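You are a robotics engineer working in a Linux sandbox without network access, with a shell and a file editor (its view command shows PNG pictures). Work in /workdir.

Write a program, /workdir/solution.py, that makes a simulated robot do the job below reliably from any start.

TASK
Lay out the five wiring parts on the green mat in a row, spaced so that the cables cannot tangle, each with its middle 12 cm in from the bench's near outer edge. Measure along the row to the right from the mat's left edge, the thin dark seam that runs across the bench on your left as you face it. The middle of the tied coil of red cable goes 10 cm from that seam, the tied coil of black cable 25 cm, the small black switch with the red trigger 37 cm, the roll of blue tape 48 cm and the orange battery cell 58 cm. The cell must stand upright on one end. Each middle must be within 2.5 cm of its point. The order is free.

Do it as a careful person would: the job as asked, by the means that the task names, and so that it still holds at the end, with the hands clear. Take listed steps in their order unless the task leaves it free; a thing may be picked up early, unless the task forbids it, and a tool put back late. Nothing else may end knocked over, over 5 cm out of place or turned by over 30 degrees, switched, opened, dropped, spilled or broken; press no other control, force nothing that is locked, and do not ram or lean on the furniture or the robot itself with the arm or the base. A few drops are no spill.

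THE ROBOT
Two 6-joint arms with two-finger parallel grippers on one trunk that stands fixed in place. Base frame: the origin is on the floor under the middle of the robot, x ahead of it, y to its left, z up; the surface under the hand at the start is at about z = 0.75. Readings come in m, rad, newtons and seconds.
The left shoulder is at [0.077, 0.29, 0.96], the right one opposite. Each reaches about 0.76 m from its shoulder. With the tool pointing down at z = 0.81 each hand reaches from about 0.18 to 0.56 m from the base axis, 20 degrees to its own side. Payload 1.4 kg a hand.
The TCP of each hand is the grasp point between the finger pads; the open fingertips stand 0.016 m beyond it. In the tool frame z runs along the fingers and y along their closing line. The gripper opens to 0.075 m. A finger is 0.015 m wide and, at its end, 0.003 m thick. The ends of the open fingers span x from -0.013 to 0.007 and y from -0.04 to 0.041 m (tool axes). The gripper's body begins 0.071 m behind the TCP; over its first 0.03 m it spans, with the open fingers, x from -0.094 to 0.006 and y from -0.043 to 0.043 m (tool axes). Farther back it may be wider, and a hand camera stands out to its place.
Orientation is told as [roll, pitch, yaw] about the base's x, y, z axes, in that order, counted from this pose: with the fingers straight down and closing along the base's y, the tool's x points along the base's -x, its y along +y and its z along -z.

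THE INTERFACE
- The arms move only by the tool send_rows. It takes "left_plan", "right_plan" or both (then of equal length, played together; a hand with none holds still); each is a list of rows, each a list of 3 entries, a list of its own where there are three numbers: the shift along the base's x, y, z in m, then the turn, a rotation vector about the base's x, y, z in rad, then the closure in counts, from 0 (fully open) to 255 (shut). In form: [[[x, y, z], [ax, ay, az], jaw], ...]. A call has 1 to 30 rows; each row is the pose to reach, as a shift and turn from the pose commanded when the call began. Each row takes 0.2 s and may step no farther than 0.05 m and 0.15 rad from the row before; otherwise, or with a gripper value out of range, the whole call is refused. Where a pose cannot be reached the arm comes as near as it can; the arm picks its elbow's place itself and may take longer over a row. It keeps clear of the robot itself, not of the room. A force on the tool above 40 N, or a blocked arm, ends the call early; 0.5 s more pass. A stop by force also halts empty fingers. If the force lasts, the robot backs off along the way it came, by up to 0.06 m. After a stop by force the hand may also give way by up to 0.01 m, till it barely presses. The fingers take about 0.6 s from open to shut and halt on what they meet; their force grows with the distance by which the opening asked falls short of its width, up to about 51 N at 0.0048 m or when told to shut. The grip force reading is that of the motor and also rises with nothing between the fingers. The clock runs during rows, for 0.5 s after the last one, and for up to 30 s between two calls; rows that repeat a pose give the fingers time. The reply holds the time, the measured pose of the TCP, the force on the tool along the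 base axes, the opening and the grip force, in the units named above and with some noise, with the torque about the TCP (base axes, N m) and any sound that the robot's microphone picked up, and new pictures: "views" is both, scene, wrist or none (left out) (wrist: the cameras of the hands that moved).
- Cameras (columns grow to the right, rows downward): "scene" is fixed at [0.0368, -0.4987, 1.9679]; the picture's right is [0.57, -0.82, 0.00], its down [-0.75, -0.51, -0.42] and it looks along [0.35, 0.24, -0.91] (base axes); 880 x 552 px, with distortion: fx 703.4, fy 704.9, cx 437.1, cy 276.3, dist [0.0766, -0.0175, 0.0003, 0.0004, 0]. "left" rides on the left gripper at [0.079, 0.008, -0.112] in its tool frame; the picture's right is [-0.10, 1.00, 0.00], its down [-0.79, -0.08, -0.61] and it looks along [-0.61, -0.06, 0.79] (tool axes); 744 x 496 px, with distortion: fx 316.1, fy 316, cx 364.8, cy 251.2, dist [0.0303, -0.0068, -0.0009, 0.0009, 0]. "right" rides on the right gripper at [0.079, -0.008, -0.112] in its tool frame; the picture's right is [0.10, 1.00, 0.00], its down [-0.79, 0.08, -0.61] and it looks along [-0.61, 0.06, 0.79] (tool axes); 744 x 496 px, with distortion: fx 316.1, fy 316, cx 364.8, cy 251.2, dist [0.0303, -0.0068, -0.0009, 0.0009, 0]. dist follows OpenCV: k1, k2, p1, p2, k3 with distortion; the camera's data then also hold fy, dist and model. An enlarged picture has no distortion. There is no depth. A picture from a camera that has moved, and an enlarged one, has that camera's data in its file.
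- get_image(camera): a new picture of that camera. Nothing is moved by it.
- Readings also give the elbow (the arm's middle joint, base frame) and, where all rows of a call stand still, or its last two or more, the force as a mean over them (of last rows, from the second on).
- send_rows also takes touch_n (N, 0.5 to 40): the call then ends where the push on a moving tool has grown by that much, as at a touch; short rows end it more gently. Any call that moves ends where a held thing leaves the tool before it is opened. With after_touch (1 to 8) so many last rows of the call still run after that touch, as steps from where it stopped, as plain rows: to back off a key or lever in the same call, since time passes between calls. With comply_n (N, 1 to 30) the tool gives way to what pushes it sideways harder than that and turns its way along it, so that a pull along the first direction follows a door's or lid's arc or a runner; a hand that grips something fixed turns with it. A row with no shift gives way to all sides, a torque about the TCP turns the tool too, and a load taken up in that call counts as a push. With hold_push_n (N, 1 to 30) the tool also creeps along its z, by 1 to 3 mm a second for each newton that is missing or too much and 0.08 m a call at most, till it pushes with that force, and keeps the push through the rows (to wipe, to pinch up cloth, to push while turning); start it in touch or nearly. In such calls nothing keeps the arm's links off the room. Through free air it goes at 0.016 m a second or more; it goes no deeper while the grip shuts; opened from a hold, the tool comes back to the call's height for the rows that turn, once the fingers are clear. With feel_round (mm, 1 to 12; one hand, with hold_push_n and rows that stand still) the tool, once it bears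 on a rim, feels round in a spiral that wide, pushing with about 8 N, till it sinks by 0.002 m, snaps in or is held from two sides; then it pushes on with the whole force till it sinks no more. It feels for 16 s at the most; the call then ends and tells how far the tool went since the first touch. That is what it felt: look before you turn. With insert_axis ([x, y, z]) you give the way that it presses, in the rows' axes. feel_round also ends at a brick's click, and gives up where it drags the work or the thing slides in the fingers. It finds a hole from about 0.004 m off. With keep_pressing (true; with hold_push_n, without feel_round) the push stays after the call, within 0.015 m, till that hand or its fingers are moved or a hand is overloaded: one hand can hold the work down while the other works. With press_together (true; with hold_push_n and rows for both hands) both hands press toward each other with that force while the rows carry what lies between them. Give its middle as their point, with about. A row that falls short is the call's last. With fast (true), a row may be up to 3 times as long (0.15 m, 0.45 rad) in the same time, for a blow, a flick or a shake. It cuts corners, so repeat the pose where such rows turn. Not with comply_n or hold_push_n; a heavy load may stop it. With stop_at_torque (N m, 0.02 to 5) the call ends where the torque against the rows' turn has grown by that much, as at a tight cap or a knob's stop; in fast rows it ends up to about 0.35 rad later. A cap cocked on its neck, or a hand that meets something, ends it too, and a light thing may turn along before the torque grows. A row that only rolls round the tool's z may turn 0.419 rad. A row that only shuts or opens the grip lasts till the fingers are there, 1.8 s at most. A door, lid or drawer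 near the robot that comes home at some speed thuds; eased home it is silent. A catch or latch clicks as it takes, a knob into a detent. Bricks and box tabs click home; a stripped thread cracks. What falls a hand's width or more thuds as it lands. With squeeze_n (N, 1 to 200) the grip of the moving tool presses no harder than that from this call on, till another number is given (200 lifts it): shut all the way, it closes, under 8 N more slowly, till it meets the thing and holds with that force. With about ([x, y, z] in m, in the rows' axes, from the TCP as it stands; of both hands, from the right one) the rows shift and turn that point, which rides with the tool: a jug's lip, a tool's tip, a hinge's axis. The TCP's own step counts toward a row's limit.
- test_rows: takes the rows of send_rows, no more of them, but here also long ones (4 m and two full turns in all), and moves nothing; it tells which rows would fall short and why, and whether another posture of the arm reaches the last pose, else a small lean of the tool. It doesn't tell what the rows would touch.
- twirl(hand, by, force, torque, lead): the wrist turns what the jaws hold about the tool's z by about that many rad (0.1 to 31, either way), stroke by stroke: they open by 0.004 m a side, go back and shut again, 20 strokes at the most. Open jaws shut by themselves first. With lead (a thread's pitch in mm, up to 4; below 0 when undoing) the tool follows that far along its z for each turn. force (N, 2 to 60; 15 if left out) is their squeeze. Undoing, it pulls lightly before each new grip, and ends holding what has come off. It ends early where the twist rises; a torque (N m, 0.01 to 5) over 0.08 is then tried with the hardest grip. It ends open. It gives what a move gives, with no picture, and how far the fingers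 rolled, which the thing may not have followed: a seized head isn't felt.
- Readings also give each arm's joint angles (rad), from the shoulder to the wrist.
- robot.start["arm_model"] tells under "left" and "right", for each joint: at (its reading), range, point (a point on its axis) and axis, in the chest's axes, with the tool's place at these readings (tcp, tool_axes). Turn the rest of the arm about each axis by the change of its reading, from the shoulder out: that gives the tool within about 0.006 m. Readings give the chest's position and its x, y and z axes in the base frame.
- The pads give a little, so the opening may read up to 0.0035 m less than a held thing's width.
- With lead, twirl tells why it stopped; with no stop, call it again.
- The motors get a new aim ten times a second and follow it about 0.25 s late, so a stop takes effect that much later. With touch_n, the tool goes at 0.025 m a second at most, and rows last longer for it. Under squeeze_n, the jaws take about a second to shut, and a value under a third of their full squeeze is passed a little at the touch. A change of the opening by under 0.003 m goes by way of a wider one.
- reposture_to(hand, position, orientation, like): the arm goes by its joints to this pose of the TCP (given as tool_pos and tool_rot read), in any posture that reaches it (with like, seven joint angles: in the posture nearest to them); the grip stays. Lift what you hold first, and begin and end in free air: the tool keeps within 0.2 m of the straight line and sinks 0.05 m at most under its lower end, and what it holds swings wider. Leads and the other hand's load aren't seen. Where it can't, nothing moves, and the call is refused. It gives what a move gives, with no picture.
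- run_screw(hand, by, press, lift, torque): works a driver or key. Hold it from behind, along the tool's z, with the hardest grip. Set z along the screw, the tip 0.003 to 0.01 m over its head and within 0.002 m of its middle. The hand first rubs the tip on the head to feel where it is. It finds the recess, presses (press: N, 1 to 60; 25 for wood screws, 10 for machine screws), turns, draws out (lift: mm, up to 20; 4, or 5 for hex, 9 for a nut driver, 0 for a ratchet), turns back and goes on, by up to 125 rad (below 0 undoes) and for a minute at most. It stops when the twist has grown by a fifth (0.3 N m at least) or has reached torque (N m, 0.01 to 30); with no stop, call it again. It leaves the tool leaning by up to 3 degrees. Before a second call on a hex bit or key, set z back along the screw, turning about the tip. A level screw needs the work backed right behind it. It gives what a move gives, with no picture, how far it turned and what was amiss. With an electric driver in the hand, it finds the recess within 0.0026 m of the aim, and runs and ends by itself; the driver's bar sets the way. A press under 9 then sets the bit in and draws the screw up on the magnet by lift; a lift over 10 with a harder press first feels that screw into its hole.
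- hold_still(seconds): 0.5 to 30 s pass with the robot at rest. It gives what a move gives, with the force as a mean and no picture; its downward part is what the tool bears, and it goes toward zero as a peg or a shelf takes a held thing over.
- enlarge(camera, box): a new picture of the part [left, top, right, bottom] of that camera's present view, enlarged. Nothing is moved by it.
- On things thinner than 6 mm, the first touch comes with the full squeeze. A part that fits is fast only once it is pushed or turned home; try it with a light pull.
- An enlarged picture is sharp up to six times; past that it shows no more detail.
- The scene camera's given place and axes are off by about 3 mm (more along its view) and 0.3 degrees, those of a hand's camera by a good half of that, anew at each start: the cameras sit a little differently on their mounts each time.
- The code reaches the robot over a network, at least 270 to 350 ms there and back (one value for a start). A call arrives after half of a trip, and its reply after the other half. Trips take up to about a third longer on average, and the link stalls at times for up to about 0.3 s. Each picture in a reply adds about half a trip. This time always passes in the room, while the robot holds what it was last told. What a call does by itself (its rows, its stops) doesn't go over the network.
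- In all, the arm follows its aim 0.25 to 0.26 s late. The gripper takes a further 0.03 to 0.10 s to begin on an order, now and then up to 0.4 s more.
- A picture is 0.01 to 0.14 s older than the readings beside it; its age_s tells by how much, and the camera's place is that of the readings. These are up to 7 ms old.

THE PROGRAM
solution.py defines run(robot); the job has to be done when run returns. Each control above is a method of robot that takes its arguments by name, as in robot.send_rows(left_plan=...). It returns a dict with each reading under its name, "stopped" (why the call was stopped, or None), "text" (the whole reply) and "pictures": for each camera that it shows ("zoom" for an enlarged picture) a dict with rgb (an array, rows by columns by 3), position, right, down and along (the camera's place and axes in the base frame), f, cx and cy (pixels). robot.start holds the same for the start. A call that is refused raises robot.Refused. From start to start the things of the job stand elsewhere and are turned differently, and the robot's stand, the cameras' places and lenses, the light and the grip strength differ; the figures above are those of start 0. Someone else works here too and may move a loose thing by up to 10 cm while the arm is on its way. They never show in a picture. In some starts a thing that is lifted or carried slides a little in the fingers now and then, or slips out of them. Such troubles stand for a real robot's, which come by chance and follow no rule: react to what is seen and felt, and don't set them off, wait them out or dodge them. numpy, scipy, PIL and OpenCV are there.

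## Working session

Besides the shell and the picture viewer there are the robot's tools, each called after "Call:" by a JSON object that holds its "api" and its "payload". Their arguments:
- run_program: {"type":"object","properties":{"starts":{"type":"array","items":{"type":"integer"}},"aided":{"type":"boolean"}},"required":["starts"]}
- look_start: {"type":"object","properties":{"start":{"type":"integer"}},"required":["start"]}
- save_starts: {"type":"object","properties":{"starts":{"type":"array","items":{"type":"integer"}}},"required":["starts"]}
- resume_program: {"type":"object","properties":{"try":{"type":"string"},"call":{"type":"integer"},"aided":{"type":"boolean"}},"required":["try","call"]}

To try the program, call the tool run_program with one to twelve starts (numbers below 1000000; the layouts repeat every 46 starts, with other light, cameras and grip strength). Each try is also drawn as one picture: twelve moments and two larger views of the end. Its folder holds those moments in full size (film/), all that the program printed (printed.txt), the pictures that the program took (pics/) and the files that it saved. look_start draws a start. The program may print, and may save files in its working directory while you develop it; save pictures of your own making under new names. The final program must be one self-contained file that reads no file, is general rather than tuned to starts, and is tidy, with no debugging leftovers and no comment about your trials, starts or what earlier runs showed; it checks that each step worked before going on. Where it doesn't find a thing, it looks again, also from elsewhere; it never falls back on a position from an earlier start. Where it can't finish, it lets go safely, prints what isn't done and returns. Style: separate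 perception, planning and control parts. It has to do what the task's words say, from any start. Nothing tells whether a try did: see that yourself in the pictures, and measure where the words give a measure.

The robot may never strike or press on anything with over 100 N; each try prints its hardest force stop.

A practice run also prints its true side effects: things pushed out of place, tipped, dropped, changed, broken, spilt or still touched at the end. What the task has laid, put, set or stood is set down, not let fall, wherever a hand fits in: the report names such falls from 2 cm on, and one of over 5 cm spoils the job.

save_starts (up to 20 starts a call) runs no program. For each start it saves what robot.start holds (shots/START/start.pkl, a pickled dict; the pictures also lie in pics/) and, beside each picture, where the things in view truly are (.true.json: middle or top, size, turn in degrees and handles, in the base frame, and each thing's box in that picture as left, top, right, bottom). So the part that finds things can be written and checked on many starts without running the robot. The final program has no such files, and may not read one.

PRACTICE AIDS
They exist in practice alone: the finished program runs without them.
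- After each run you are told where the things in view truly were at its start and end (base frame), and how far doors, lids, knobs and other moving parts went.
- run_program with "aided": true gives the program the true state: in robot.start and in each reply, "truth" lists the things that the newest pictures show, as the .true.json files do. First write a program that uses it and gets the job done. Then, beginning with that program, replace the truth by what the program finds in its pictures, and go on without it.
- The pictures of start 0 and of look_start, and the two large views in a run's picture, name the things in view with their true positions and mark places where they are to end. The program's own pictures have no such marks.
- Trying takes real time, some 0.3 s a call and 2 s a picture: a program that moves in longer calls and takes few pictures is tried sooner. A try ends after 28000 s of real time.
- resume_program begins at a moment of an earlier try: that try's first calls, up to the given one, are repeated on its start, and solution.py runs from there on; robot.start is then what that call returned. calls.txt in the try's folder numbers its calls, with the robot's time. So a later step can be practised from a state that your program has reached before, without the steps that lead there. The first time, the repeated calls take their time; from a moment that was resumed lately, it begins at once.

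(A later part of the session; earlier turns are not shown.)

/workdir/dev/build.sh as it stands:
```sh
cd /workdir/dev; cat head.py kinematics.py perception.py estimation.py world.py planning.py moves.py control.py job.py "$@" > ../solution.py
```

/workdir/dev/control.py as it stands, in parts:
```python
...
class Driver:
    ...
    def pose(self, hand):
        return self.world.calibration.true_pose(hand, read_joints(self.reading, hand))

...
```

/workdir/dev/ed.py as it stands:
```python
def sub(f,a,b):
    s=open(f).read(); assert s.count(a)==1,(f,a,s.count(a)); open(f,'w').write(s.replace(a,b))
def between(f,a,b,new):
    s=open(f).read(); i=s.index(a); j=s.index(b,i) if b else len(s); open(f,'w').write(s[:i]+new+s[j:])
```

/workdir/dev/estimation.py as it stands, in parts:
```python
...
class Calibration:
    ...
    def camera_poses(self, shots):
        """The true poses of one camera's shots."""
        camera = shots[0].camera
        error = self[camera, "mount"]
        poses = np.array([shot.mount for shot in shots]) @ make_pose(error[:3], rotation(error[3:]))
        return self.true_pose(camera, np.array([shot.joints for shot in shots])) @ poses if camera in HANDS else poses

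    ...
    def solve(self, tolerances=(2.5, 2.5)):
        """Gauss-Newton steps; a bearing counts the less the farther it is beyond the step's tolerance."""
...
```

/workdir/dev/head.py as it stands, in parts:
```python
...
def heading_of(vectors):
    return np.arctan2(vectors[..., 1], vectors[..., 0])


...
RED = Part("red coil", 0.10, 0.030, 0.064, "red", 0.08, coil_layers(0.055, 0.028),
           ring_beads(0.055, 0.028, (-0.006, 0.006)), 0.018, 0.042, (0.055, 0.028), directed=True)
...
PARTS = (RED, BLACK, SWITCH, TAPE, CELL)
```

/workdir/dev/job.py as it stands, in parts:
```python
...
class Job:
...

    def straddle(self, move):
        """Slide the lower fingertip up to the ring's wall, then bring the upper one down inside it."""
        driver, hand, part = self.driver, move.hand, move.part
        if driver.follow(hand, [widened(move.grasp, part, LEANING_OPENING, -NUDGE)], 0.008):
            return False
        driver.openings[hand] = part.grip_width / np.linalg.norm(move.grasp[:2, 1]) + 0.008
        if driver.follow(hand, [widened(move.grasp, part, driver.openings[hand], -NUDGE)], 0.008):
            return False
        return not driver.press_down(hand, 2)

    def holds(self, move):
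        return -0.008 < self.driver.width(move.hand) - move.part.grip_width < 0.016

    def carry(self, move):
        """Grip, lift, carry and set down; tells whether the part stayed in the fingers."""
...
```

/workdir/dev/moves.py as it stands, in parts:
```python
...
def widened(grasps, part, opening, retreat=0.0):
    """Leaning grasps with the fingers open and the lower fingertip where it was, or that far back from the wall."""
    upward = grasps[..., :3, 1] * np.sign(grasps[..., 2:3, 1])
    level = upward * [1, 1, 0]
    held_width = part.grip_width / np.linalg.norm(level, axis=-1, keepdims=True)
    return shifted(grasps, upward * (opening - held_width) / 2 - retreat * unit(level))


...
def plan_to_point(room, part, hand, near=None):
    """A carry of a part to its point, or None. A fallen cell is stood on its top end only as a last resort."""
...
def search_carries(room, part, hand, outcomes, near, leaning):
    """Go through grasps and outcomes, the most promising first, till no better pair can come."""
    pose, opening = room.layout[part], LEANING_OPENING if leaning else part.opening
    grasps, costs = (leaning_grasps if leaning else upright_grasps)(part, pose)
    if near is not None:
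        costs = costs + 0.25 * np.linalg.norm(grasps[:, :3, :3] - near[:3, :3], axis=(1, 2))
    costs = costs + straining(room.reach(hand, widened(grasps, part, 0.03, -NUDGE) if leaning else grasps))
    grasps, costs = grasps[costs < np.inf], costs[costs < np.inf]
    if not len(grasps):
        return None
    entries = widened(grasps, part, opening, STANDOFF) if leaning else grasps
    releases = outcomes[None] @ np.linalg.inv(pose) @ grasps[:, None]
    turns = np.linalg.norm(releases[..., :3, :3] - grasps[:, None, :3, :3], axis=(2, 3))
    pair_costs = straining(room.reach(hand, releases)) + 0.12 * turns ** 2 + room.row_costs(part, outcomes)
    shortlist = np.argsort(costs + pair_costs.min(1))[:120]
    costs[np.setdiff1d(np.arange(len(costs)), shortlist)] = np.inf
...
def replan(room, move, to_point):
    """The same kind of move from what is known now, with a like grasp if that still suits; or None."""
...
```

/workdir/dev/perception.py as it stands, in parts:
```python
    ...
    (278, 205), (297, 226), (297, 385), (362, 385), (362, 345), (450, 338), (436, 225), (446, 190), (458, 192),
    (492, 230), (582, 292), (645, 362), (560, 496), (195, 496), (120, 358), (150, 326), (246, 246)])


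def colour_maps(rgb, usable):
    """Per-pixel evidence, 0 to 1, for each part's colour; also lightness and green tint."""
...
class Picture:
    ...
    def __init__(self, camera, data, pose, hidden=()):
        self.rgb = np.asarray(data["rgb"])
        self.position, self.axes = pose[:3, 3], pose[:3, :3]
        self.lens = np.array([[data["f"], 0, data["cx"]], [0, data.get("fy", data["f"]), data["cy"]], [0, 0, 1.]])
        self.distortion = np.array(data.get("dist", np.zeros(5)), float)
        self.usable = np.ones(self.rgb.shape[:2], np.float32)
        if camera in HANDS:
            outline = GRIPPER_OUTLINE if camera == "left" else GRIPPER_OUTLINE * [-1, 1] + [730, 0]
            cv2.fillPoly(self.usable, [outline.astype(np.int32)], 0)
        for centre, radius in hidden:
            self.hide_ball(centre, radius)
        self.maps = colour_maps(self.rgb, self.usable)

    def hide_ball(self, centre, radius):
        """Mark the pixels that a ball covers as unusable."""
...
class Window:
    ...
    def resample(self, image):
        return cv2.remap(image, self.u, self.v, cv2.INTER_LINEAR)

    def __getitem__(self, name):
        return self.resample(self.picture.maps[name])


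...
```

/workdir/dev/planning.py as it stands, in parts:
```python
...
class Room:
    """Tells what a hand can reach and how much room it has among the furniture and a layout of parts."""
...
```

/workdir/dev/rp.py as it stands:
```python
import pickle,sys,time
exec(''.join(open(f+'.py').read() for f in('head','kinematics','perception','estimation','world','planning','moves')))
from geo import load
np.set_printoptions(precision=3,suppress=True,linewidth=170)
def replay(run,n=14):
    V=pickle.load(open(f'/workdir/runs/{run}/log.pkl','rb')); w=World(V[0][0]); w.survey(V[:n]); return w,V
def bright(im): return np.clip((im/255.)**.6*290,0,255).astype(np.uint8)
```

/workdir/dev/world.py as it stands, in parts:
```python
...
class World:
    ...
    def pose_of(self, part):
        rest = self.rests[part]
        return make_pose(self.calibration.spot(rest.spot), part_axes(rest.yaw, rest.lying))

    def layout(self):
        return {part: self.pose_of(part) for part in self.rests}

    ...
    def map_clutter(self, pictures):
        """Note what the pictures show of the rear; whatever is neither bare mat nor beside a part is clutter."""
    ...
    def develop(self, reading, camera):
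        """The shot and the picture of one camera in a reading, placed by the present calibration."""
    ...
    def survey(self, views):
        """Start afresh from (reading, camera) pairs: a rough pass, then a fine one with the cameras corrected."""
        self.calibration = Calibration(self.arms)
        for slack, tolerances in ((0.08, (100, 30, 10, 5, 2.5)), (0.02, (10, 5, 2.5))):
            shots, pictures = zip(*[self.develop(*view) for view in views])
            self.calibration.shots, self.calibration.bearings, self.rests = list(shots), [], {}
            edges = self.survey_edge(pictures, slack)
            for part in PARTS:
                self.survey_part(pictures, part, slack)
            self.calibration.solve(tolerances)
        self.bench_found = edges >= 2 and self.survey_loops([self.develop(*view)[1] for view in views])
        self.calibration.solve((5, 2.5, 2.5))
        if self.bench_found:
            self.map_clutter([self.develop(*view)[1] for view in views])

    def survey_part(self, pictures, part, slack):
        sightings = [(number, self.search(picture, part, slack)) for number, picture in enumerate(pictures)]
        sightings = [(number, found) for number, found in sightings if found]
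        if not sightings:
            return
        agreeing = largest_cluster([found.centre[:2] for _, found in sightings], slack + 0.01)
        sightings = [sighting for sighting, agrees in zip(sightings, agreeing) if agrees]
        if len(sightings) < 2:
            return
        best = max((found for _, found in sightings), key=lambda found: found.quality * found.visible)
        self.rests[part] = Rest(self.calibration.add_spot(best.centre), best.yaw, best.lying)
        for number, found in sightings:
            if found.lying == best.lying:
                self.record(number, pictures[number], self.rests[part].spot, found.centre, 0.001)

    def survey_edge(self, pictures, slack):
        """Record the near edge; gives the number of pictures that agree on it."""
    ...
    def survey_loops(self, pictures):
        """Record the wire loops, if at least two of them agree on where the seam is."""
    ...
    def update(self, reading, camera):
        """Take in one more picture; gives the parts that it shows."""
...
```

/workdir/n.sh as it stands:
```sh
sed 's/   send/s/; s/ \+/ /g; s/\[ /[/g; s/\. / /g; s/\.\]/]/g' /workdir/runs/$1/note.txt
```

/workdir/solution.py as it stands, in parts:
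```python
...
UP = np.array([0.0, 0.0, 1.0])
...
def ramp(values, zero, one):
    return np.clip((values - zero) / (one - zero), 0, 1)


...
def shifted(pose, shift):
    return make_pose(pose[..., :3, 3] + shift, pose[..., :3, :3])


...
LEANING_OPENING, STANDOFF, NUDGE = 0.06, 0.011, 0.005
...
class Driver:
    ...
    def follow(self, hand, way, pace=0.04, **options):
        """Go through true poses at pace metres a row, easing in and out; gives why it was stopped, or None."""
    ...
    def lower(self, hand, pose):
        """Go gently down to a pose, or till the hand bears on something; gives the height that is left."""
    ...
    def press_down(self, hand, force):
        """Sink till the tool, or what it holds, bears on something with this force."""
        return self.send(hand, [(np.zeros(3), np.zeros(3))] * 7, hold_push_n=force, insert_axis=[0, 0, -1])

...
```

```bash
cd /workdir; for s in 12 14 15; do echo == $s; ls -la --time-style=full-iso runs/021_start$s | head -20; cat runs/021_start$s/printed.txt | tail -5; tail -3 runs/021_start$s/calls.txt; sh n.sh 021_start$s | tail -4; done; nproc; free -g; uptime
```

```text
== 12
total 1228
drwxr-xr-x  4 agent agent    4096 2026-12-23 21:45:01.134152313 +0000 .
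drwxr-xr-x 43 agent agent    4096 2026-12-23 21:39:45.970139020 +0000 ..
-rw-r--r--  1 agent agent     746 1970-01-01 00:00:00.000000000 +0000 calls.txt
drwxr-xr-x  2 agent agent    4096 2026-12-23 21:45:00.890152303 +0000 film
-rw-r--r--  1 agent agent 1141698 1970-01-01 00:00:00.000000000 +0000 film.png
-rw-r--r--  1 agent agent    3653 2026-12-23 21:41:49.286144222 +0000 note.txt
drwxr-xr-x  2 agent agent    4096 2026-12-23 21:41:01.374152432 +0000 pics
-rw-r--r--  1 agent agent       0 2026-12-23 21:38:31.601695186 +0000 printed.txt
-rw-r--r--  1 agent agent   87418 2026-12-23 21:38:30.960446187 +0000 solution.py
36 77.1 s send_rows
37 79.2 s send_rows
38 81.4 s send_rows
s r 4 d [0 -0 25] err [-6.3 -0.5 -13.7] deg 1.7 at [0.453 -0.296 0.781] F [1.1, 1.1, -3.2] w 0.0414 25.6 
s r 3 d [6 1 14] err [0.9 -0 -0.5] deg 0.1 at [0.46 -0.295 0.795] F [-0.1, -0.3, -2.4] w 0.0414 26.0 
s r 10 d [-46 237 1] err [1.8 -3.1 3.4] deg 0.9 at [0.418 -0.061 0.797] F [3.1, 1.8, -1.8] w 0.0414 25.7 
s r 5 d [0 0 -27] err [3.1 2.9 11.7] deg 1.6 at [0.422 -0.058 0.782] F [-0.6, -0.5, 1.1] w 0.0414 25.7 touch_n 
== 14
total 1316
drwxr-xr-x  4 agent agent    4096 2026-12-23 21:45:01.122152313 +0000 .
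drwxr-xr-x 43 agent agent    4096 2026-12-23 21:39:45.970139020 +0000 ..
-rw-r--r--  1 agent agent     506 1970-01-01 00:00:00.000000000 +0000 calls.txt
drwxr-xr-x  2 agent agent    4096 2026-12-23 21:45:00.890152303 +0000 film
-rw-r--r--  1 agent agent 1229067 1970-01-01 00:00:00.000000000 +0000 film.png
-rw-r--r--  1 agent agent    1673 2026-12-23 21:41:23.674143141 +0000 note.txt
drwxr-xr-x  2 agent agent    4096 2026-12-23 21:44:19.066150539 +0000 pics
-rw-r--r--  1 agent agent       0 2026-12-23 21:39:43.364511845 +0000 printed.txt
-rw-r--r--  1 agent agent   87418 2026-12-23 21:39:42.844437833 +0000 solution.py
24 42.1 s get_image
25 46.7 s send_rows
26 47.1 s get_image
s r 12 d [48 10 -32] err [2.2 -0.2 -5.6] deg 1.3 at [0.475 -0.138 0.919] F [0.8, -0.5, 0.1] w 0.075 0.0 
s r 5 d [-115 88 53] err [-0.3 0.4 3.7] deg 1.3 at [0.36 -0.05 0.975] F [0.3, -0.4, -0.8] w 0.075 0.0 
s r 7 d [47 -115 -25] err [-0.1 4.3 -1.7] deg 0.7 at [0.407 -0.16 0.95 ] F [1.5, 2.3, 0.8] w 0.075 0.0 
s r 18 d [-207 -340 50] err [2.4 -4.1 0.9] deg 1.3 at [0.202 -0.504 1.001] F [3.0, -3.7, 1.5] w 0.075 0.2 
== 15
total 1404
drwxr-xr-x  4 agent agent    4096 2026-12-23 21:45:14.234152866 +0000 .
drwxr-xr-x 43 agent agent    4096 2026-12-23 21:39:45.970139020 +0000 ..
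-rw-r--r--  1 agent agent     506 1970-01-01 00:00:00.000000000 +0000 calls.txt
drwxr-xr-x  2 agent agent    4096 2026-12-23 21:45:14.218152865 +0000 film
-rw-r--r--  1 agent agent 1322308 1970-01-01 00:00:00.000000000 +0000 film.png
-rw-r--r--  1 agent agent    1673 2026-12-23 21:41:30.790143441 +0000 note.txt
drwxr-xr-x  2 agent agent    4096 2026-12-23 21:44:19.094150540 +0000 pics
-rw-r--r--  1 agent agent       0 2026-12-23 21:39:46.557817669 +0000 printed.txt
-rw-r--r--  1 agent agent   87418 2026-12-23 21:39:45.972412010 +0000 solution.py
24 42.4 s get_image
25 47.1 s send_rows
26 47.4 s get_image
s r 12 d [50 12 -31] err [3.4 0.1 -5.3] deg 1.2 at [0.477 -0.138 0.919] F [3.4, 1.4, 0.0] w 0.075 0.0 
s r 5 d [-117 88 53] err [0 -0.8 3.4] deg 1.1 at [0.36 -0.05 0.975] F [-6.3, -4.9, -4.3] w 0.075 0.0 
s r 7 d [47 -115 -24] err [-2.1 4.7 -2.9] deg 0.8 at [0.405 -0.16 0.948] F [2.0, 2.8, 0.8] w 0.075 0.1 
s r 18 d [-205 -340 52] err [3.9 -5.3 1.9] deg 1.6 at [0.204 -0.505 1.002] F [4.4, -3.5, 1.6] w 0.075 0.1 
2
               total        used        free      shared  buff/cache   available
Mem:               3           0           3           0           0           3
Swap:              0           0           0
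 21:58:50 up  4:02,  0 users,  load average: 0.07, 0.94, 2.31
```

```bash
cd /workdir; for s in 8 13; do echo == $s; sh n.sh 021_start$s | grep -B7 -A6 'STOP.*4[0-9]\.\?[0-9]* N\|40 N' | cut -c1-200; done; echo == 9; sh n.sh 021_start9 | grep -v '^s' | sed -n 8,80p | cut -c1-160
```

```text
== 8
s l 19 d [437 -413 -173] err [0.1 -2.4 8.2] deg 1.0 at [0.635 0.084 0.829] F [-13.7, 4.6, -0.6] w 0.0749 0.1 
 look left bla[659 76]e[-6 3] #22
APPROACHED black coil left LEAN cost 2.0 tilt 24 lean -24 lift 25 grasp [0.628 0.089 0.771] to [0.417 0.066]
s l 3 d [1 4 -16] err [-0.4 0.9 -1.5] deg 0.5 at [0.636 0.089 0.813] F [-11.5, 2.3, 0.4] w 0.0599 0.0 
s l 6 d [0 -1 -33] err [2.8 0.4 5.1] deg 0.3 at [0.638 0.088 0.784] F [-1.2, 0.2, 1.2] w 0.0599 0.0 touch_n 
s l 1 d [-2 -0 -4] err [0.3 0.3 -2.1] deg 0.1 at [0.636 0.089 0.778] F [6.1, -2.0, 0.8] w 0.0599 0.2 touch_n 
s l 4 d [16 -3 2] err [-1.3 -0.5 -1 ] deg 0.3 at [0.651 0.084 0.779] F [-9.6, 2.9, 0.6] w 0.0599 0.0 
s l 4 d [-14 3 -7] err [8.9 -3.6 -1.5] deg 0.5 at [0.645 0.085 0.771] F [-0.1, 0.3, 0.1] w 0.04 0.1 STOP 4 (left hand): F passed its limit at 40 N (the readings are from 
DESCEND False [17.1 -4 -0.2]
s l 2 d [0 0 0] err [0.2 0.2 0.3] deg 0.0 at [0.646 0.086 0.771] F [2.6, -1.1, 0.0] w 0.04 0.1 
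s l 4 d [-0 0 33] err [-3.5 1.5 -13.1] deg 1.2 at [0.642 0.087 0.791] F [0.8, -0.3, -2.7] w 0.04 0.1 
s l 1 d [4 -1 14] err [0.7 -0.8 2.2] deg 0.1 at [0.647 0.086 0.807] F [13.0, -4.6, -1.9] w 0.04 0.1 
s l 3 d [-26 1 24] err [1.9 2.5 2.8] deg 0.4 at [0.623 0.089 0.835] F [9.8, -2.3, 0.5] w 0.075 0.0 
 look left bla[660 76]e[-10 4] #23
== 13
 look left bla[674 114]e[-2 8] #34
APPROACHED black coil left LEAN cost 2.4 tilt 30 lean -28 lift 25 grasp [0.641 0.116 0.773] to [0.367 0.125]
s l 3 d [0 2 -11] err [-2.9 -0.3 -13.5] deg 1.0 at [0.645 0.116 0.802] F [-3.6, 0.5, -1.6] w 0.0597 0.0 
s l 1 d [3 0 13] err [1.8 -0.8 0.5] deg 0.6 at [0.65 0.116 0.816] F [0.5, -0.5, -1.5] w 0.0597 0.0 
s l 6 d [-3 1 -33] err [4.4 -0.3 23.8] deg 2.2 at [0.652 0.117 0.806] F [0.9, -0.4, 1.6] w 0.0597 0.1 touch_n 
s l 4 d [-4 -0 -23] err [-0.5 0.2 -3.4] deg 0.3 at [0.648 0.117 0.78 ] F [-7.7, 2.1, 1.4] w 0.0597 0.0 touch_n 
s l 4 d [16 -0 3] err [-0.9 -0.5 -0.5] deg 0.4 at [0.662 0.115 0.781] F [-10.7, 1.8, 1.9] w 0.0597 0.1 
s l 3 d [-13 1 -7] err [12.5 -3.4 8.4] deg 0.8 at [0.662 0.113 0.783] F [8.2, -1.5, -0.7] w 0.05 0.1 STOP 3 (left hand): F passed its limit at 40 N (the readings are from 
DESCEND False [20.7 -2.8 10 ]
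s l 2 d [0 0 0] err [-0.6 0.9 -1.3] deg 0.0 at [0.661 0.114 0.782] F [2.3, -1.0, -0.3] w 0.04 0.0 
s l 4 d [1 -0 33] err [-2.3 0.2 -16 ] deg 1.1 at [0.659 0.114 0.799] F [-3.7, 0.7, -3.2] w 0.04 0.2 
s l 3 d [3 -0 17] err [1.7 0.2 4 ] deg 0.1 at [0.663 0.113 0.819] F [1.2, -0.5, -1.7] w 0.04 0.2 
s l 3 d [-28 0 -4] err [-4.4 3.5 -4.7] deg 0.8 at [0.633 0.118 0.811] F [5.8, 0.8, -2.2] w 0.0748 0.0 
 look left bla[684 113]e[-1 8] #35
== 9
CHOSE red coil left cost 1.0 tilt 10 lean -0 lift 25 grasp [0.453 0.184 0.772] to [0.42 0.213] 1.3s
 look left red[481 179]e[1 1] bla[683 46]e[-2 0] #14
 look left red[481 180]e[1 2] bla[684 47]e[-1 1] #15
 look left red[481 180]e[1 2] bla[684 47]e[-1 1] #16
 look left red[481 180]e[1 2] bla[684 47]e[-1 1] #17
APPROACHED None
PERFORMED red coil miss 0.070
CHOSE cell right cost 0.4 tilt 0 lean 0 lift 15 grasp [0.481 -0.084 0.802] to [0.42 -0.264] 1.3s
 look right bla[684 47]e[-1 1] cel[482 -86]e[2 0] #18
APPROACHED cell right cost 0.4 tilt 0 lean 0 lift 15 grasp [0.481 -0.084 0.802] to [0.42 -0.265]
DESCEND True [-0.9 -0.9 -0.9]
CARRY True
 look right tap[665 -214]e[1 -1] cel[426 -268]e[2 -2] #19
PERFORMED cell miss 0.006
CHOSE switch right cost 0.9 tilt 0 lean 0 lift 25 grasp [0.392 -0.408 0.77 ] to [0.42 -0.055] 0.7s
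 look right red[481 180]e[1 2] swi[393 -407]e[2 -2] #20
APPROACHED switch right cost 0.9 tilt 0 lean 0 lift 25 grasp [0.392 -0.408 0.77 ] to [0.42 -0.055]
DESCEND True [1 -0.5 0.7]
CARRY False
 look right swi[476 -323]e[2 -4] tap[664 -214]e[0 -1] cel[425 -268]e[1 -2] #21
PERFORMED switch miss 0.273
CHOSE tape right cost 1.9 tilt 30 lean 0 lift 25 grasp [0.65 -0.249 0.771] to [0.42 -0.166] 0.6s
 look right tap[664 -215]e[0 -2] #22
APPROACHED tape right cost 1.8 tilt 30 lean 0 lift 25 grasp [0.649 -0.249 0.771] to [0.42 -0.166]
DESCEND True [-0.8 -0 -0.4]
CARRY True
 look right tap[420 -163]e[1 1] #23
PERFORMED tape miss 0.003
CHOSE red coil left cost 1.0 tilt 10 lean 0 lift 25 grasp [0.453 0.183 0.772] to [0.42 0.214] 0.7s
 look left red[481 179]e[1 1] bla[683 46]e[-2 0] #24
 look left red[481 179]e[1 1] bla[684 47]e[-1 1] tap[420 -164]e[1 0] #25
 look left red[481 179]e[1 1] bla[684 47]e[-1 1] #26
 look left red[481 179]e[1 1] bla[684 47]e[-1 1] tap[420 -164]e[1 0] #27
APPROACHED None
PERFORMED red coil miss 0.071
CHOSE switch right cost 2.0 tilt 10 lean 0 lift 25 grasp [0.476 -0.323 0.771] to [0.42 -0.055] 0.6s
 look right swi[476 -322]e[2 -3] tap[419 -164]e[0 0] cel[424 -268]e[0 -2] #28
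APPROACHED switch right cost 2.0 tilt 10 lean 0 lift 25 grasp [0.475 -0.322 0.771] to [0.42 -0.055]
DESCEND True [0.6 0.3 -1.5]
CARRY True
 look right red[481 179]e[1 1] swi[422 -51]e[1 -1] tap[419 -165]e[0 -1] #29
PERFORMED switch miss 0.005
CHOSE black coil left LEAN cost 3.7 tilt 33 lean 32 lift 25 grasp [0.655 0.076 0.773] to [0.42 0.065] 0.5s
 look left bla[684 47]e[-1 1] #30
APPROACHED black coil left LEAN cost 3.8 tilt 33 lean 32 lift 25 grasp [0.652 0.073 0.773] to [0.42 0.065]
DESCEND True [17.5 -4.5 1.1]
CARRY True
 look left bla[426 66]e[-2 2] swi[423 -52]e[2 -2] #31
PERFORMED black coil miss 0.006
CHOSE red coil left cost 1.0 tilt 10 lean 0 lift 25 grasp [0.453 0.184 0.772] to [0.421 0.216] 0.3s
 look left red[481 180]e[1 2] bla[427 66]e[-1 2] swi[422 -52]e[1 -2] #32
 look left red[481 180]e[1 2] swi[422 -52]e[1 -2] tap[419 -165]e[0 -1] #33
 look left red[481 180]e[1 2] bla[426 66]e[-2 2] swi[421 -53]e[0 -3] #34
 look left red[481 180]e[1 2] swi[421 -53]e[0 -3] tap[419 -165]e[0 -1] #35
APPROACHED None
PERFORMED red coil miss 0.071
CHOSE red coil left cost 1.0 tilt 10 lean 0 lift 25 grasp [0.453 0.185 0.772] to [0.421 0.216] 0.2s
 look left red[481 180]e[1 2] bla[427 67]e[-1 3] swi[421 -53]e[0 -3] #36
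 look left red[481 180]e[1 2] swi[421 -53]e[0 -3] tap[419 -165]e[0 -1] #37
 look left red[481 180]e[1 2] bla[427 67]e[-1 3] swi[421 -54]e[0 -4] #38
 look left red[481 180]e[1 2] swi[421 -54]e[0 -4] tap[419 -165]e[0 -1] #39
APPROACHED None
PERFORMED red coil miss 0.071
CHOSE red coil left cost 1.0 tilt 10 lean 0 lift 25 grasp [0.453 0.184 0.772] to [0.421 0.216] 0.2s
 look left red[481 180]e[1 2] bla[426 67]e[-2 3] #40
 look left red[481 180]e[1 2] swi[421 -54]e[0 -4] tap[419 -165]e[0 -1] #41
 look left red[481 179]e[1 1] bla[427 67]e[-1 3] swi[421 -54]e[0 -4] #42
 look left red[481 179]e[1 1] swi[421 -54]e[0 -4] tap[419 -165]e[0 -1] #43
APPROACHED None
PERFORMED red coil miss 0.070
CHOSE red coil left cost 1.0 tilt 10 lean 0 lift 25 grasp [0.453 0.184 0.772] to [0.421 0.216] 0.2s
 look left red[481 179]e[1 1] bla[427 66]e[-1 2] swi[421 -54]e[0 -4] #44
 look left red[481 179]e[1 1] swi[421 -54]e[0 -4] tap[419 -165]e[0 -1] #45
```

```bash
cd /workdir; for s in 0 1 2 3 5 6 8 9 13; do echo == $s; sh n.sh 021_start$s | grep -E 'PERFORMED|FIND|DESCEND False|CARRY False|APPROACHED None|^views' | tr '\n' ';' | sed 's/PERFORMED/P/g'; echo; sh n.sh 021_start$s | grep -c STOP; done
```

```text
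== 0
views 14;P switch miss 0.005;P red coil miss 0.006;P cell miss 0.007;P tape miss 0.005;P black coil miss 0.008;
1
== 1
views 14;P switch miss 0.005;P red coil miss 0.006;P cell miss 0.001;P black coil miss 0.011;P tape miss 0.005;P black coil miss 0.006;
0
== 2
views 14;P switch miss 0.005;P red coil miss 0.005;P tape miss 0.006;P black coil miss 0.006;P cell miss 0.006;
0
== 3
views 14;P switch miss 0.007;P red coil miss 0.002;P cell miss 0.005;P tape miss 0.005;P black coil miss 0.003;
0
== 5
views 14;P switch miss 0.005;P red coil miss 0.006;P tape miss 0.005;P cell miss 0.003;P black coil miss 0.002;
0
== 6
views 14;P switch miss 0.003;P red coil miss 0.006;P tape miss 0.009;P black coil miss 0.005;P cell miss 0.005;
0
== 8
views 14;P switch miss 0.008;P red coil miss 0.004;P cell miss 0.007;P tape miss 0.006;DESCEND False [17.1 -4 -0.2];P black coil miss 0.243;P black coil miss 0.007;
1
== 9
views 14;APPROACHED None;P red coil miss 0.070;P cell miss 0.006;CARRY False;P switch miss 0.273;P tape miss 0.003;APPROACHED None;P red coil miss 0.071;P switch miss 0.005;P black coil miss 0.006;APPROACHED None;P red coil miss 0.071;APPROACHED None;P red coil miss 0.071;APPROACHED None;P red coil miss 0.070;P red coil miss 0.008;
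2
== 13
views 14;P switch miss 0.007;APPROACHED None;P red coil miss 0.080;P cell miss 0.004;P tape miss 0.008;APPROACHED None;P red coil miss 0.080;APPROACHED None;P red coil miss 0.080;P red coil miss 0.006;DESCEND False [20.7 -2.8 10 ];P black coil miss 0.317;P black coil miss 0.004;
1
```

```bash
cd /workdir/dev; python3 - <<'E'
from ed import sub,between
sub('perception.py','''        self.position, self.axes = pose[:3, 3], pose[:3, :3]
        self.lens''','''        self.place(pose)
        self.lens''')
sub('perception.py','''        self.maps = colour_maps(self.rgb, self.usable)

''','''        self.maps = {name: np.round(image * MAP_SCALE).astype(np.int16)
                     for name, image in colour_maps(self.rgb, self.usable).items()}

    def place(self, pose):
        self.position, self.axes = pose[:3, 3], pose[:3, :3]

''')
sub('perception.py','''        return self.resample(self.picture.maps[name])''','''        return self.resample(self.picture.maps[name]) / np.float32(MAP_SCALE)''')
sub('perception.py','''(150, 326), (246, 246)])
''','''(150, 326), (246, 246)])
# A picture's maps are kept as short integers, to save memory.
MAP_SCALE = 100
''')
a=open('world.py').read()
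i=a.index('        for slack, tolerances in ((0.08'); j=a.index('    def survey_part')
a=a[:i]+'''        shots, pictures = zip(*[self.develop(*view) for view in views])
        self.calibration.shots = list(shots)
        for slack, tolerances in ((0.08, (100, 30, 10, 5, 2.5)), (0.02, (10, 5, 2.5))):
            self.calibration.bearings, self.rests = [], {}
            edges = self.survey_edge(pictures, slack)
            for part in PARTS:
                self.survey_part(pictures, part, slack)
            self.refine(pictures, tolerances)
        self.bench_found = edges >= 2 and self.survey_loops(pictures)
        self.refine(pictures, (5, 2.5, 2.5))
        if self.bench_found:
            self.map_clutter(pictures)

    def refine(self, pictures, tolerances):
        """Fit the calibration anew and place the survey's pictures by it."""
        self.calibration.solve(tolerances)
        for shot, picture in zip(self.calibration.shots, pictures):
            picture.place(self.calibration.camera_poses([shot])[0])

'''+a[j:]
open('world.py','w').write(a)
E
grep -n "maps\[" perception.py world.py | head; sh build.sh dbg.py; python3 t29.py; rm -f note.txt
cat > t30.py <<'E'
exec(open('rp.py').read())
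w,V=replay('021_start9')
print(w.calibration['bench'],{p.name:w.pose_of(p)[:2,3] for p in w.rests})
r=Room(w,w.layout()); m=plan_to_point(r,RED,'left')
def d(m): print(round(m.cost,2),m.grasp[:3,3],m.grasp[:3,0],m.grasp[:3,2],round(np.degrees(heading_of(m.outcome[:3,0]))),round(np.degrees(w.rests[RED].yaw),1))
d(m)
for v in V[14:18]:
    w.update(*v); m=replan(Room(w,w.layout()),m,True); d(m)
E
python3 t30.py
```

```text
perception.py:31:    maps["black"] = ramp(tint, 0.5 * mat_tint, 0.2 * mat_tint) * dark * ramp(warm, 0.25, 0.12) * (1 - maps["blue"])
perception.py:32:    maps["mat"] = ramp(tint, 0.15 * mat_tint, 0.4 * mat_tint)
perception.py:33:    maps["tint"] = sharp_tint / mat_tint
perception.py:104:        return self.resample(self.picture.maps[name]) / np.float32(MAP_SCALE)
import 85.09765625
load 113.41015625 dict_keys(['left']) uint8
survey 262.109375 8.481352632
plan 262.109375 0.8714879119999992
[ 0.301  0.314 -0.   ] {'red coil': array([0.481, 0.18 ]), 'black coil': array([0.683, 0.046]), 'switch': array([ 0.394, -0.407]), 'tape': array([ 0.663, -0.214]), 'cell': array([ 0.481, -0.086])}
0.96 [0.453 0.184 0.772] [ 0.049  0.984 -0.174] [-0.009 -0.173 -0.985] 75 87.1
0.97 [0.453 0.184 0.772] [ 0.037  0.984 -0.174] [-0.007 -0.174 -0.985] 90 87.9
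0.97 [0.453 0.185 0.772] [ 0.049  0.984 -0.174] [-0.009 -0.173 -0.985] 75 87.1
0.97 [0.509 0.182 0.772] [ 0.025  0.985 -0.174] [-0.004 -0.174 -0.985] 90 88.6
0.97 [0.453 0.185 0.772] [ 0.049  0.984 -0.174] [-0.009 -0.173 -0.985] 75 87.1
```

```bash
cd /workdir/dev; python3 - <<'E'
from ed import sub,between
sub('moves.py','''        costs = costs + 0.25 * np.linalg.norm(grasps[:, :3, :3] - near[:3, :3], axis=(1, 2))
''','''        costs = costs + 0.25 * np.linalg.norm(grasps[:, :3, :3] - near[:3, :3], axis=(1, 2))
        costs = costs + ramp(np.linalg.norm(grasps[:, :3, 3] - near[:3, 3], axis=1), 0.008, 0.05)
''')
a=open('job.py').read()
i=a.index('    def straddle'); j=a.index('    def holds')
a=a[:i]+'''    def straddle(self, move):
        """Slide the lower fingertip up to the ring's wall, narrow the fingers, then sink the upper one inside it."""
        driver, hand, part = self.driver, move.hand, move.part
        at_wall = widened(move.grasp, part, LEANING_OPENING, -NUDGE)
        if driver.follow(hand, [at_wall], 0.008):
            return False
        driver.openings[hand] = part.grip_width / np.linalg.norm(move.grasp[:2, 1]) + 0.008
        astride = widened(move.grasp, part, driver.openings[hand], -NUDGE)
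        if driver.follow(hand, [shifted(astride, (driver.pose(hand) - astride)[2, 3] * UP)], 0.005):
            return False
        driver.lower(hand, astride)
        return not driver.press_down(hand, 2)

'''+a[j:]
open('job.py','w').write(a)
E
python3 t30.py; sh build.sh dbg.py; python3 -c "exec(open('../solution.py').read()); print('ok')"; cd ..; for s in 1 3 5 9 2 0; do echo == $s; sh n.sh 021_start$s | grep -A12 'APPROACHED.*LEAN' | cut -c1-150 | grep -B4 -A2 DESCEND; done
```

```text
[ 0.301  0.314 -0.   ] {'red coil': array([0.481, 0.18 ]), 'black coil': array([0.683, 0.046]), 'switch': array([ 0.394, -0.407]), 'tape': array([ 0.663, -0.214]), 'cell': array([ 0.481, -0.086])}
0.96 [0.453 0.184 0.772] [ 0.049  0.984 -0.174] [-0.009 -0.173 -0.985] 75 87.1
0.97 [0.453 0.184 0.772] [ 0.037  0.984 -0.174] [-0.007 -0.174 -0.985] 90 87.9
0.97 [0.453 0.185 0.772] [ 0.049  0.984 -0.174] [-0.009 -0.173 -0.985] 75 87.1
0.97 [0.453 0.184 0.772] [ 0.025  0.985 -0.174] [-0.004 -0.174 -0.985] 90 88.6
0.97 [0.453 0.185 0.772] [ 0.049  0.984 -0.174] [-0.009 -0.173 -0.985] 75 87.1
ok
== 1
s l 6 d [0 -1 -32] err [2.3 -0.8 2.6] deg 0.5 at [0.698 0.108 0.787] F [-1.1, -0.1, 2.0] w 0.0595 0.0 touch_n 
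s l 3 d [14 1 -2] err [-1 -1.4 -1.9] deg 0.2 at [0.711 0.109 0.782] F [-13.2, 2.7, 2.0] w 0.0595 0.0 
s l 3 d [-12 1 -7] err [3.7 1.4 -4.4] deg 0.7 at [0.702 0.11 0.772] F [-5.2, 1.1, 0.3] w 0.0353 0.0 
s l 7 d [0 0 0] err [1.3 -0.1 0.7] deg 0.3 at [0.704 0.111 0.771] F [-9.4, 1.0, 4.6] w 0.0291 0.7 hold_push_n insert_axis 
DESCEND True [13.1 2.1 -1.7]
s l 2 d [0 0 0] err [0.9 -2.4 3.2] deg 0.6 at [0.705 0.108 0.776] F [5.9, -0.7, 3.2] w 0.0245 28.7 squeeze_n 
s l 4 d [-14 -0 25] err [2.6 1.6 -19.8] deg 0.3 at [0.693 0.109 0.78 ] F [-0.5, 1.3, -0.8] w 0.0189 28.1 
== 3
s l 1 d [-2 1 -5] err [0.4 0.1 -1.3] deg 0.1 at [0.663 0.102 0.78 ] F [0.1, 0.0, 3.7] w 0.0598 0.1 touch_n 
s l 3 d [16 0 2] err [-0.9 1 -2.5] deg 0.3 at [0.678 0.104 0.778] F [-11.3, 2.2, 0.9] w 0.0598 0.0 
s l 3 d [-14 -2 -4] err [5.3 1.7 -2.9] deg 0.9 at [0.669 0.104 0.771] F [7.6, -1.8, 2.0] w 0.0264 9.1 
s l 7 d [0 0 0] err [-0.5 -1.5 -0.8] deg 0.2 at [0.669 0.102 0.771] F [-2.4, -0.1, 3.9] w 0.0269 1.6 hold_push_n insert_axis 
DESCEND True [13.8 -0.1 -1.8]
s l 2 d [0 0 0] err [-0.6 -0.4 0.8] deg 0.9 at [0.668 0.102 0.772] F [-9.5, 3.7, 8.2] w 0.0245 27.0 squeeze_n 
s l 4 d [-14 0 25] err [3.9 -0.1 -18 ] deg 1.2 at [0.659 0.102 0.778] F [7.7, -0.6, -2.5] w 0.018 28.9 
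== 5
s l 6 d [-2 1 -36] err [0.6 -0.2 1.9] deg 0.6 at [0.66 0.128 0.782] F [-4.9, 1.3, 2.0] w 0.0601 0.0 touch_n 
s l 3 d [15 1 -1] err [-0.2 -1.4 -1.6] deg 0.4 at [0.675 0.128 0.779] F [4.5, -0.5, 0.7] w 0.0601 0.1 
s l 3 d [-15 0 -5] err [4.8 0.7 -3.7] deg 1.0 at [0.665 0.128 0.771] F [0.2, -0.7, 1.0] w 0.0313 1.1 
s l 7 d [0 0 0] err [0.8 -0.3 -0.2] deg 0.5 at [0.666 0.128 0.77 ] F [1.3, -0.2, 3.5] w 0.0266 2.5 hold_push_n insert_axis 
DESCEND True [14 -0.1 -2.2]
s l 2 d [0 0 0] err [-2.7 -0.6 3.1] deg 1.2 at [0.664 0.128 0.774] F [8.7, -0.3, 4.7] w 0.0216 24.2 squeeze_n 
s l 4 d [-12 -0 25] err [1.2 2.1 -22 ] deg 0.9 at [0.652 0.129 0.777] F [11.8, -2.3, -2.3] w 0.018 25.6 
== 9
s l 1 d [-1 1 -4] err [-1.2 0.1 -3.7] deg 0.3 at [0.656 0.072 0.779] F [-8.9, 4.1, 2.0] w 0.0602 0.1 touch_n 
s l 4 d [17 -4 5] err [-0.8 -1.3 -0.8] deg 0.2 at [0.673 0.067 0.784] F [-9.1, 4.0, 1.2] w 0.0602 0.4 
s l 4 d [-13 4 -9] err [9.6 -2.5 1.9] deg 2.4 at [0.669 0.068 0.775] F [13.7, -6.2, 0.4] w 0.0282 1.9 
s l 7 d [0 0 0] err [0 0.2 -1.2] deg 0.1 at [0.669 0.068 0.774] F [1.3, -1.9, 3.2] w 0.0285 3.3 hold_push_n insert_axis 
DESCEND True [17.5 -4.5 1.1]
s l 2 d [0 0 0] err [-0.4 0.3 1.2] deg 0.3 at [0.668 0.068 0.776] F [0.0, 0.0, 4.6] w 0.0259 24.7 squeeze_n 
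s l 4 d [-17 3 25] err [0.1 0.2 -17.8] deg 0.6 at [0.651 0.072 0.782] F [-5.4, 3.2, 0.4] w 0.0176 26.3 
== 2
s r 6 d [-3 -1 -38] err [0.8 0 -0.7] deg 0.4 at [0.595 -0.068 0.778] F [-2.8, -1.1, 2.6] w 0.0598 0.0 touch_n 
s r 4 d [16 4 2] err [-6.1 -0.4 -3.4] deg 1.1 at [0.605 -0.066 0.776] F [-0.3, 0.9, 0.0] w 0.0598 0.0 
s r 3 d [-10 -2 -4] err [5.5 3 -4.5] deg 1.2 at [0.6 -0.064 0.767] F [-0.3, -0.8, 1.0] w 0.027 2.7 
s r 7 d [0 0 0] err [2 -1.8 -0.3] deg 0.4 at [0.603 -0.066 0.768] F [-2.7, -1.0, 5.2] w 0.0266 2.1 hold_push_n insert_axis 
DESCEND True [15.8 4.2 -3.5]
s r 2 d [0 0 0] err [-1.3 0.2 1.7] deg 0.4 at [0.6 -0.067 0.768] F [-0.7, -0.5, 4.8] w 0.0234 21.2 squeeze_n 
s r 4 d [-14 -3 25] err [4.6 -0 -19.1] deg 0.6 at [0.591 -0.069 0.774] F [8.0, 2.4, -1.2] w 0.0176 23.8 
== 0
s l 6 d [-1 -1 -36] err [0.2 0.6 0.6] deg 0.4 at [0.555 0.018 0.779] F [0.6, 0.2, 2.4] w 0.0604 0.2 touch_n 
s l 4 d [16 -5 0] err [-3.5 0.9 0.9] deg 0.7 at [0.567 0.014 0.779] F [-7.0, 2.3, 1.9] w 0.0604 0.1 
s l 3 d [-12 3 -7] err [6.2 -1 -2 ] deg 1.3 at [0.562 0.017 0.771] F [-3.1, 1.0, 2.7] w 0.0296 5.4 
s l 7 d [0 0 0] err [3.5 -2.8 2.6] deg 0.9 at [0.565 0.012 0.775] F [-2.7, 2.4, 3.4] w 0.027 0.9 hold_push_n insert_axis 
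DESCEND True [18.3 -7 3.8]
s l 2 d [0 0 0] err [-0.5 -0.4 1.3] deg 0.3 at [0.565 0.013 0.776] F [4.4, -3.1, 4.5] w 0.0236 24.9 squeeze_n 
s l 4 d [-19 5 24] err [2 1.8 -19.4] deg 0.2 at [0.548 0.019 0.782] F [11.6, -5.9, -2.3] w 0.0186 25.5 
```

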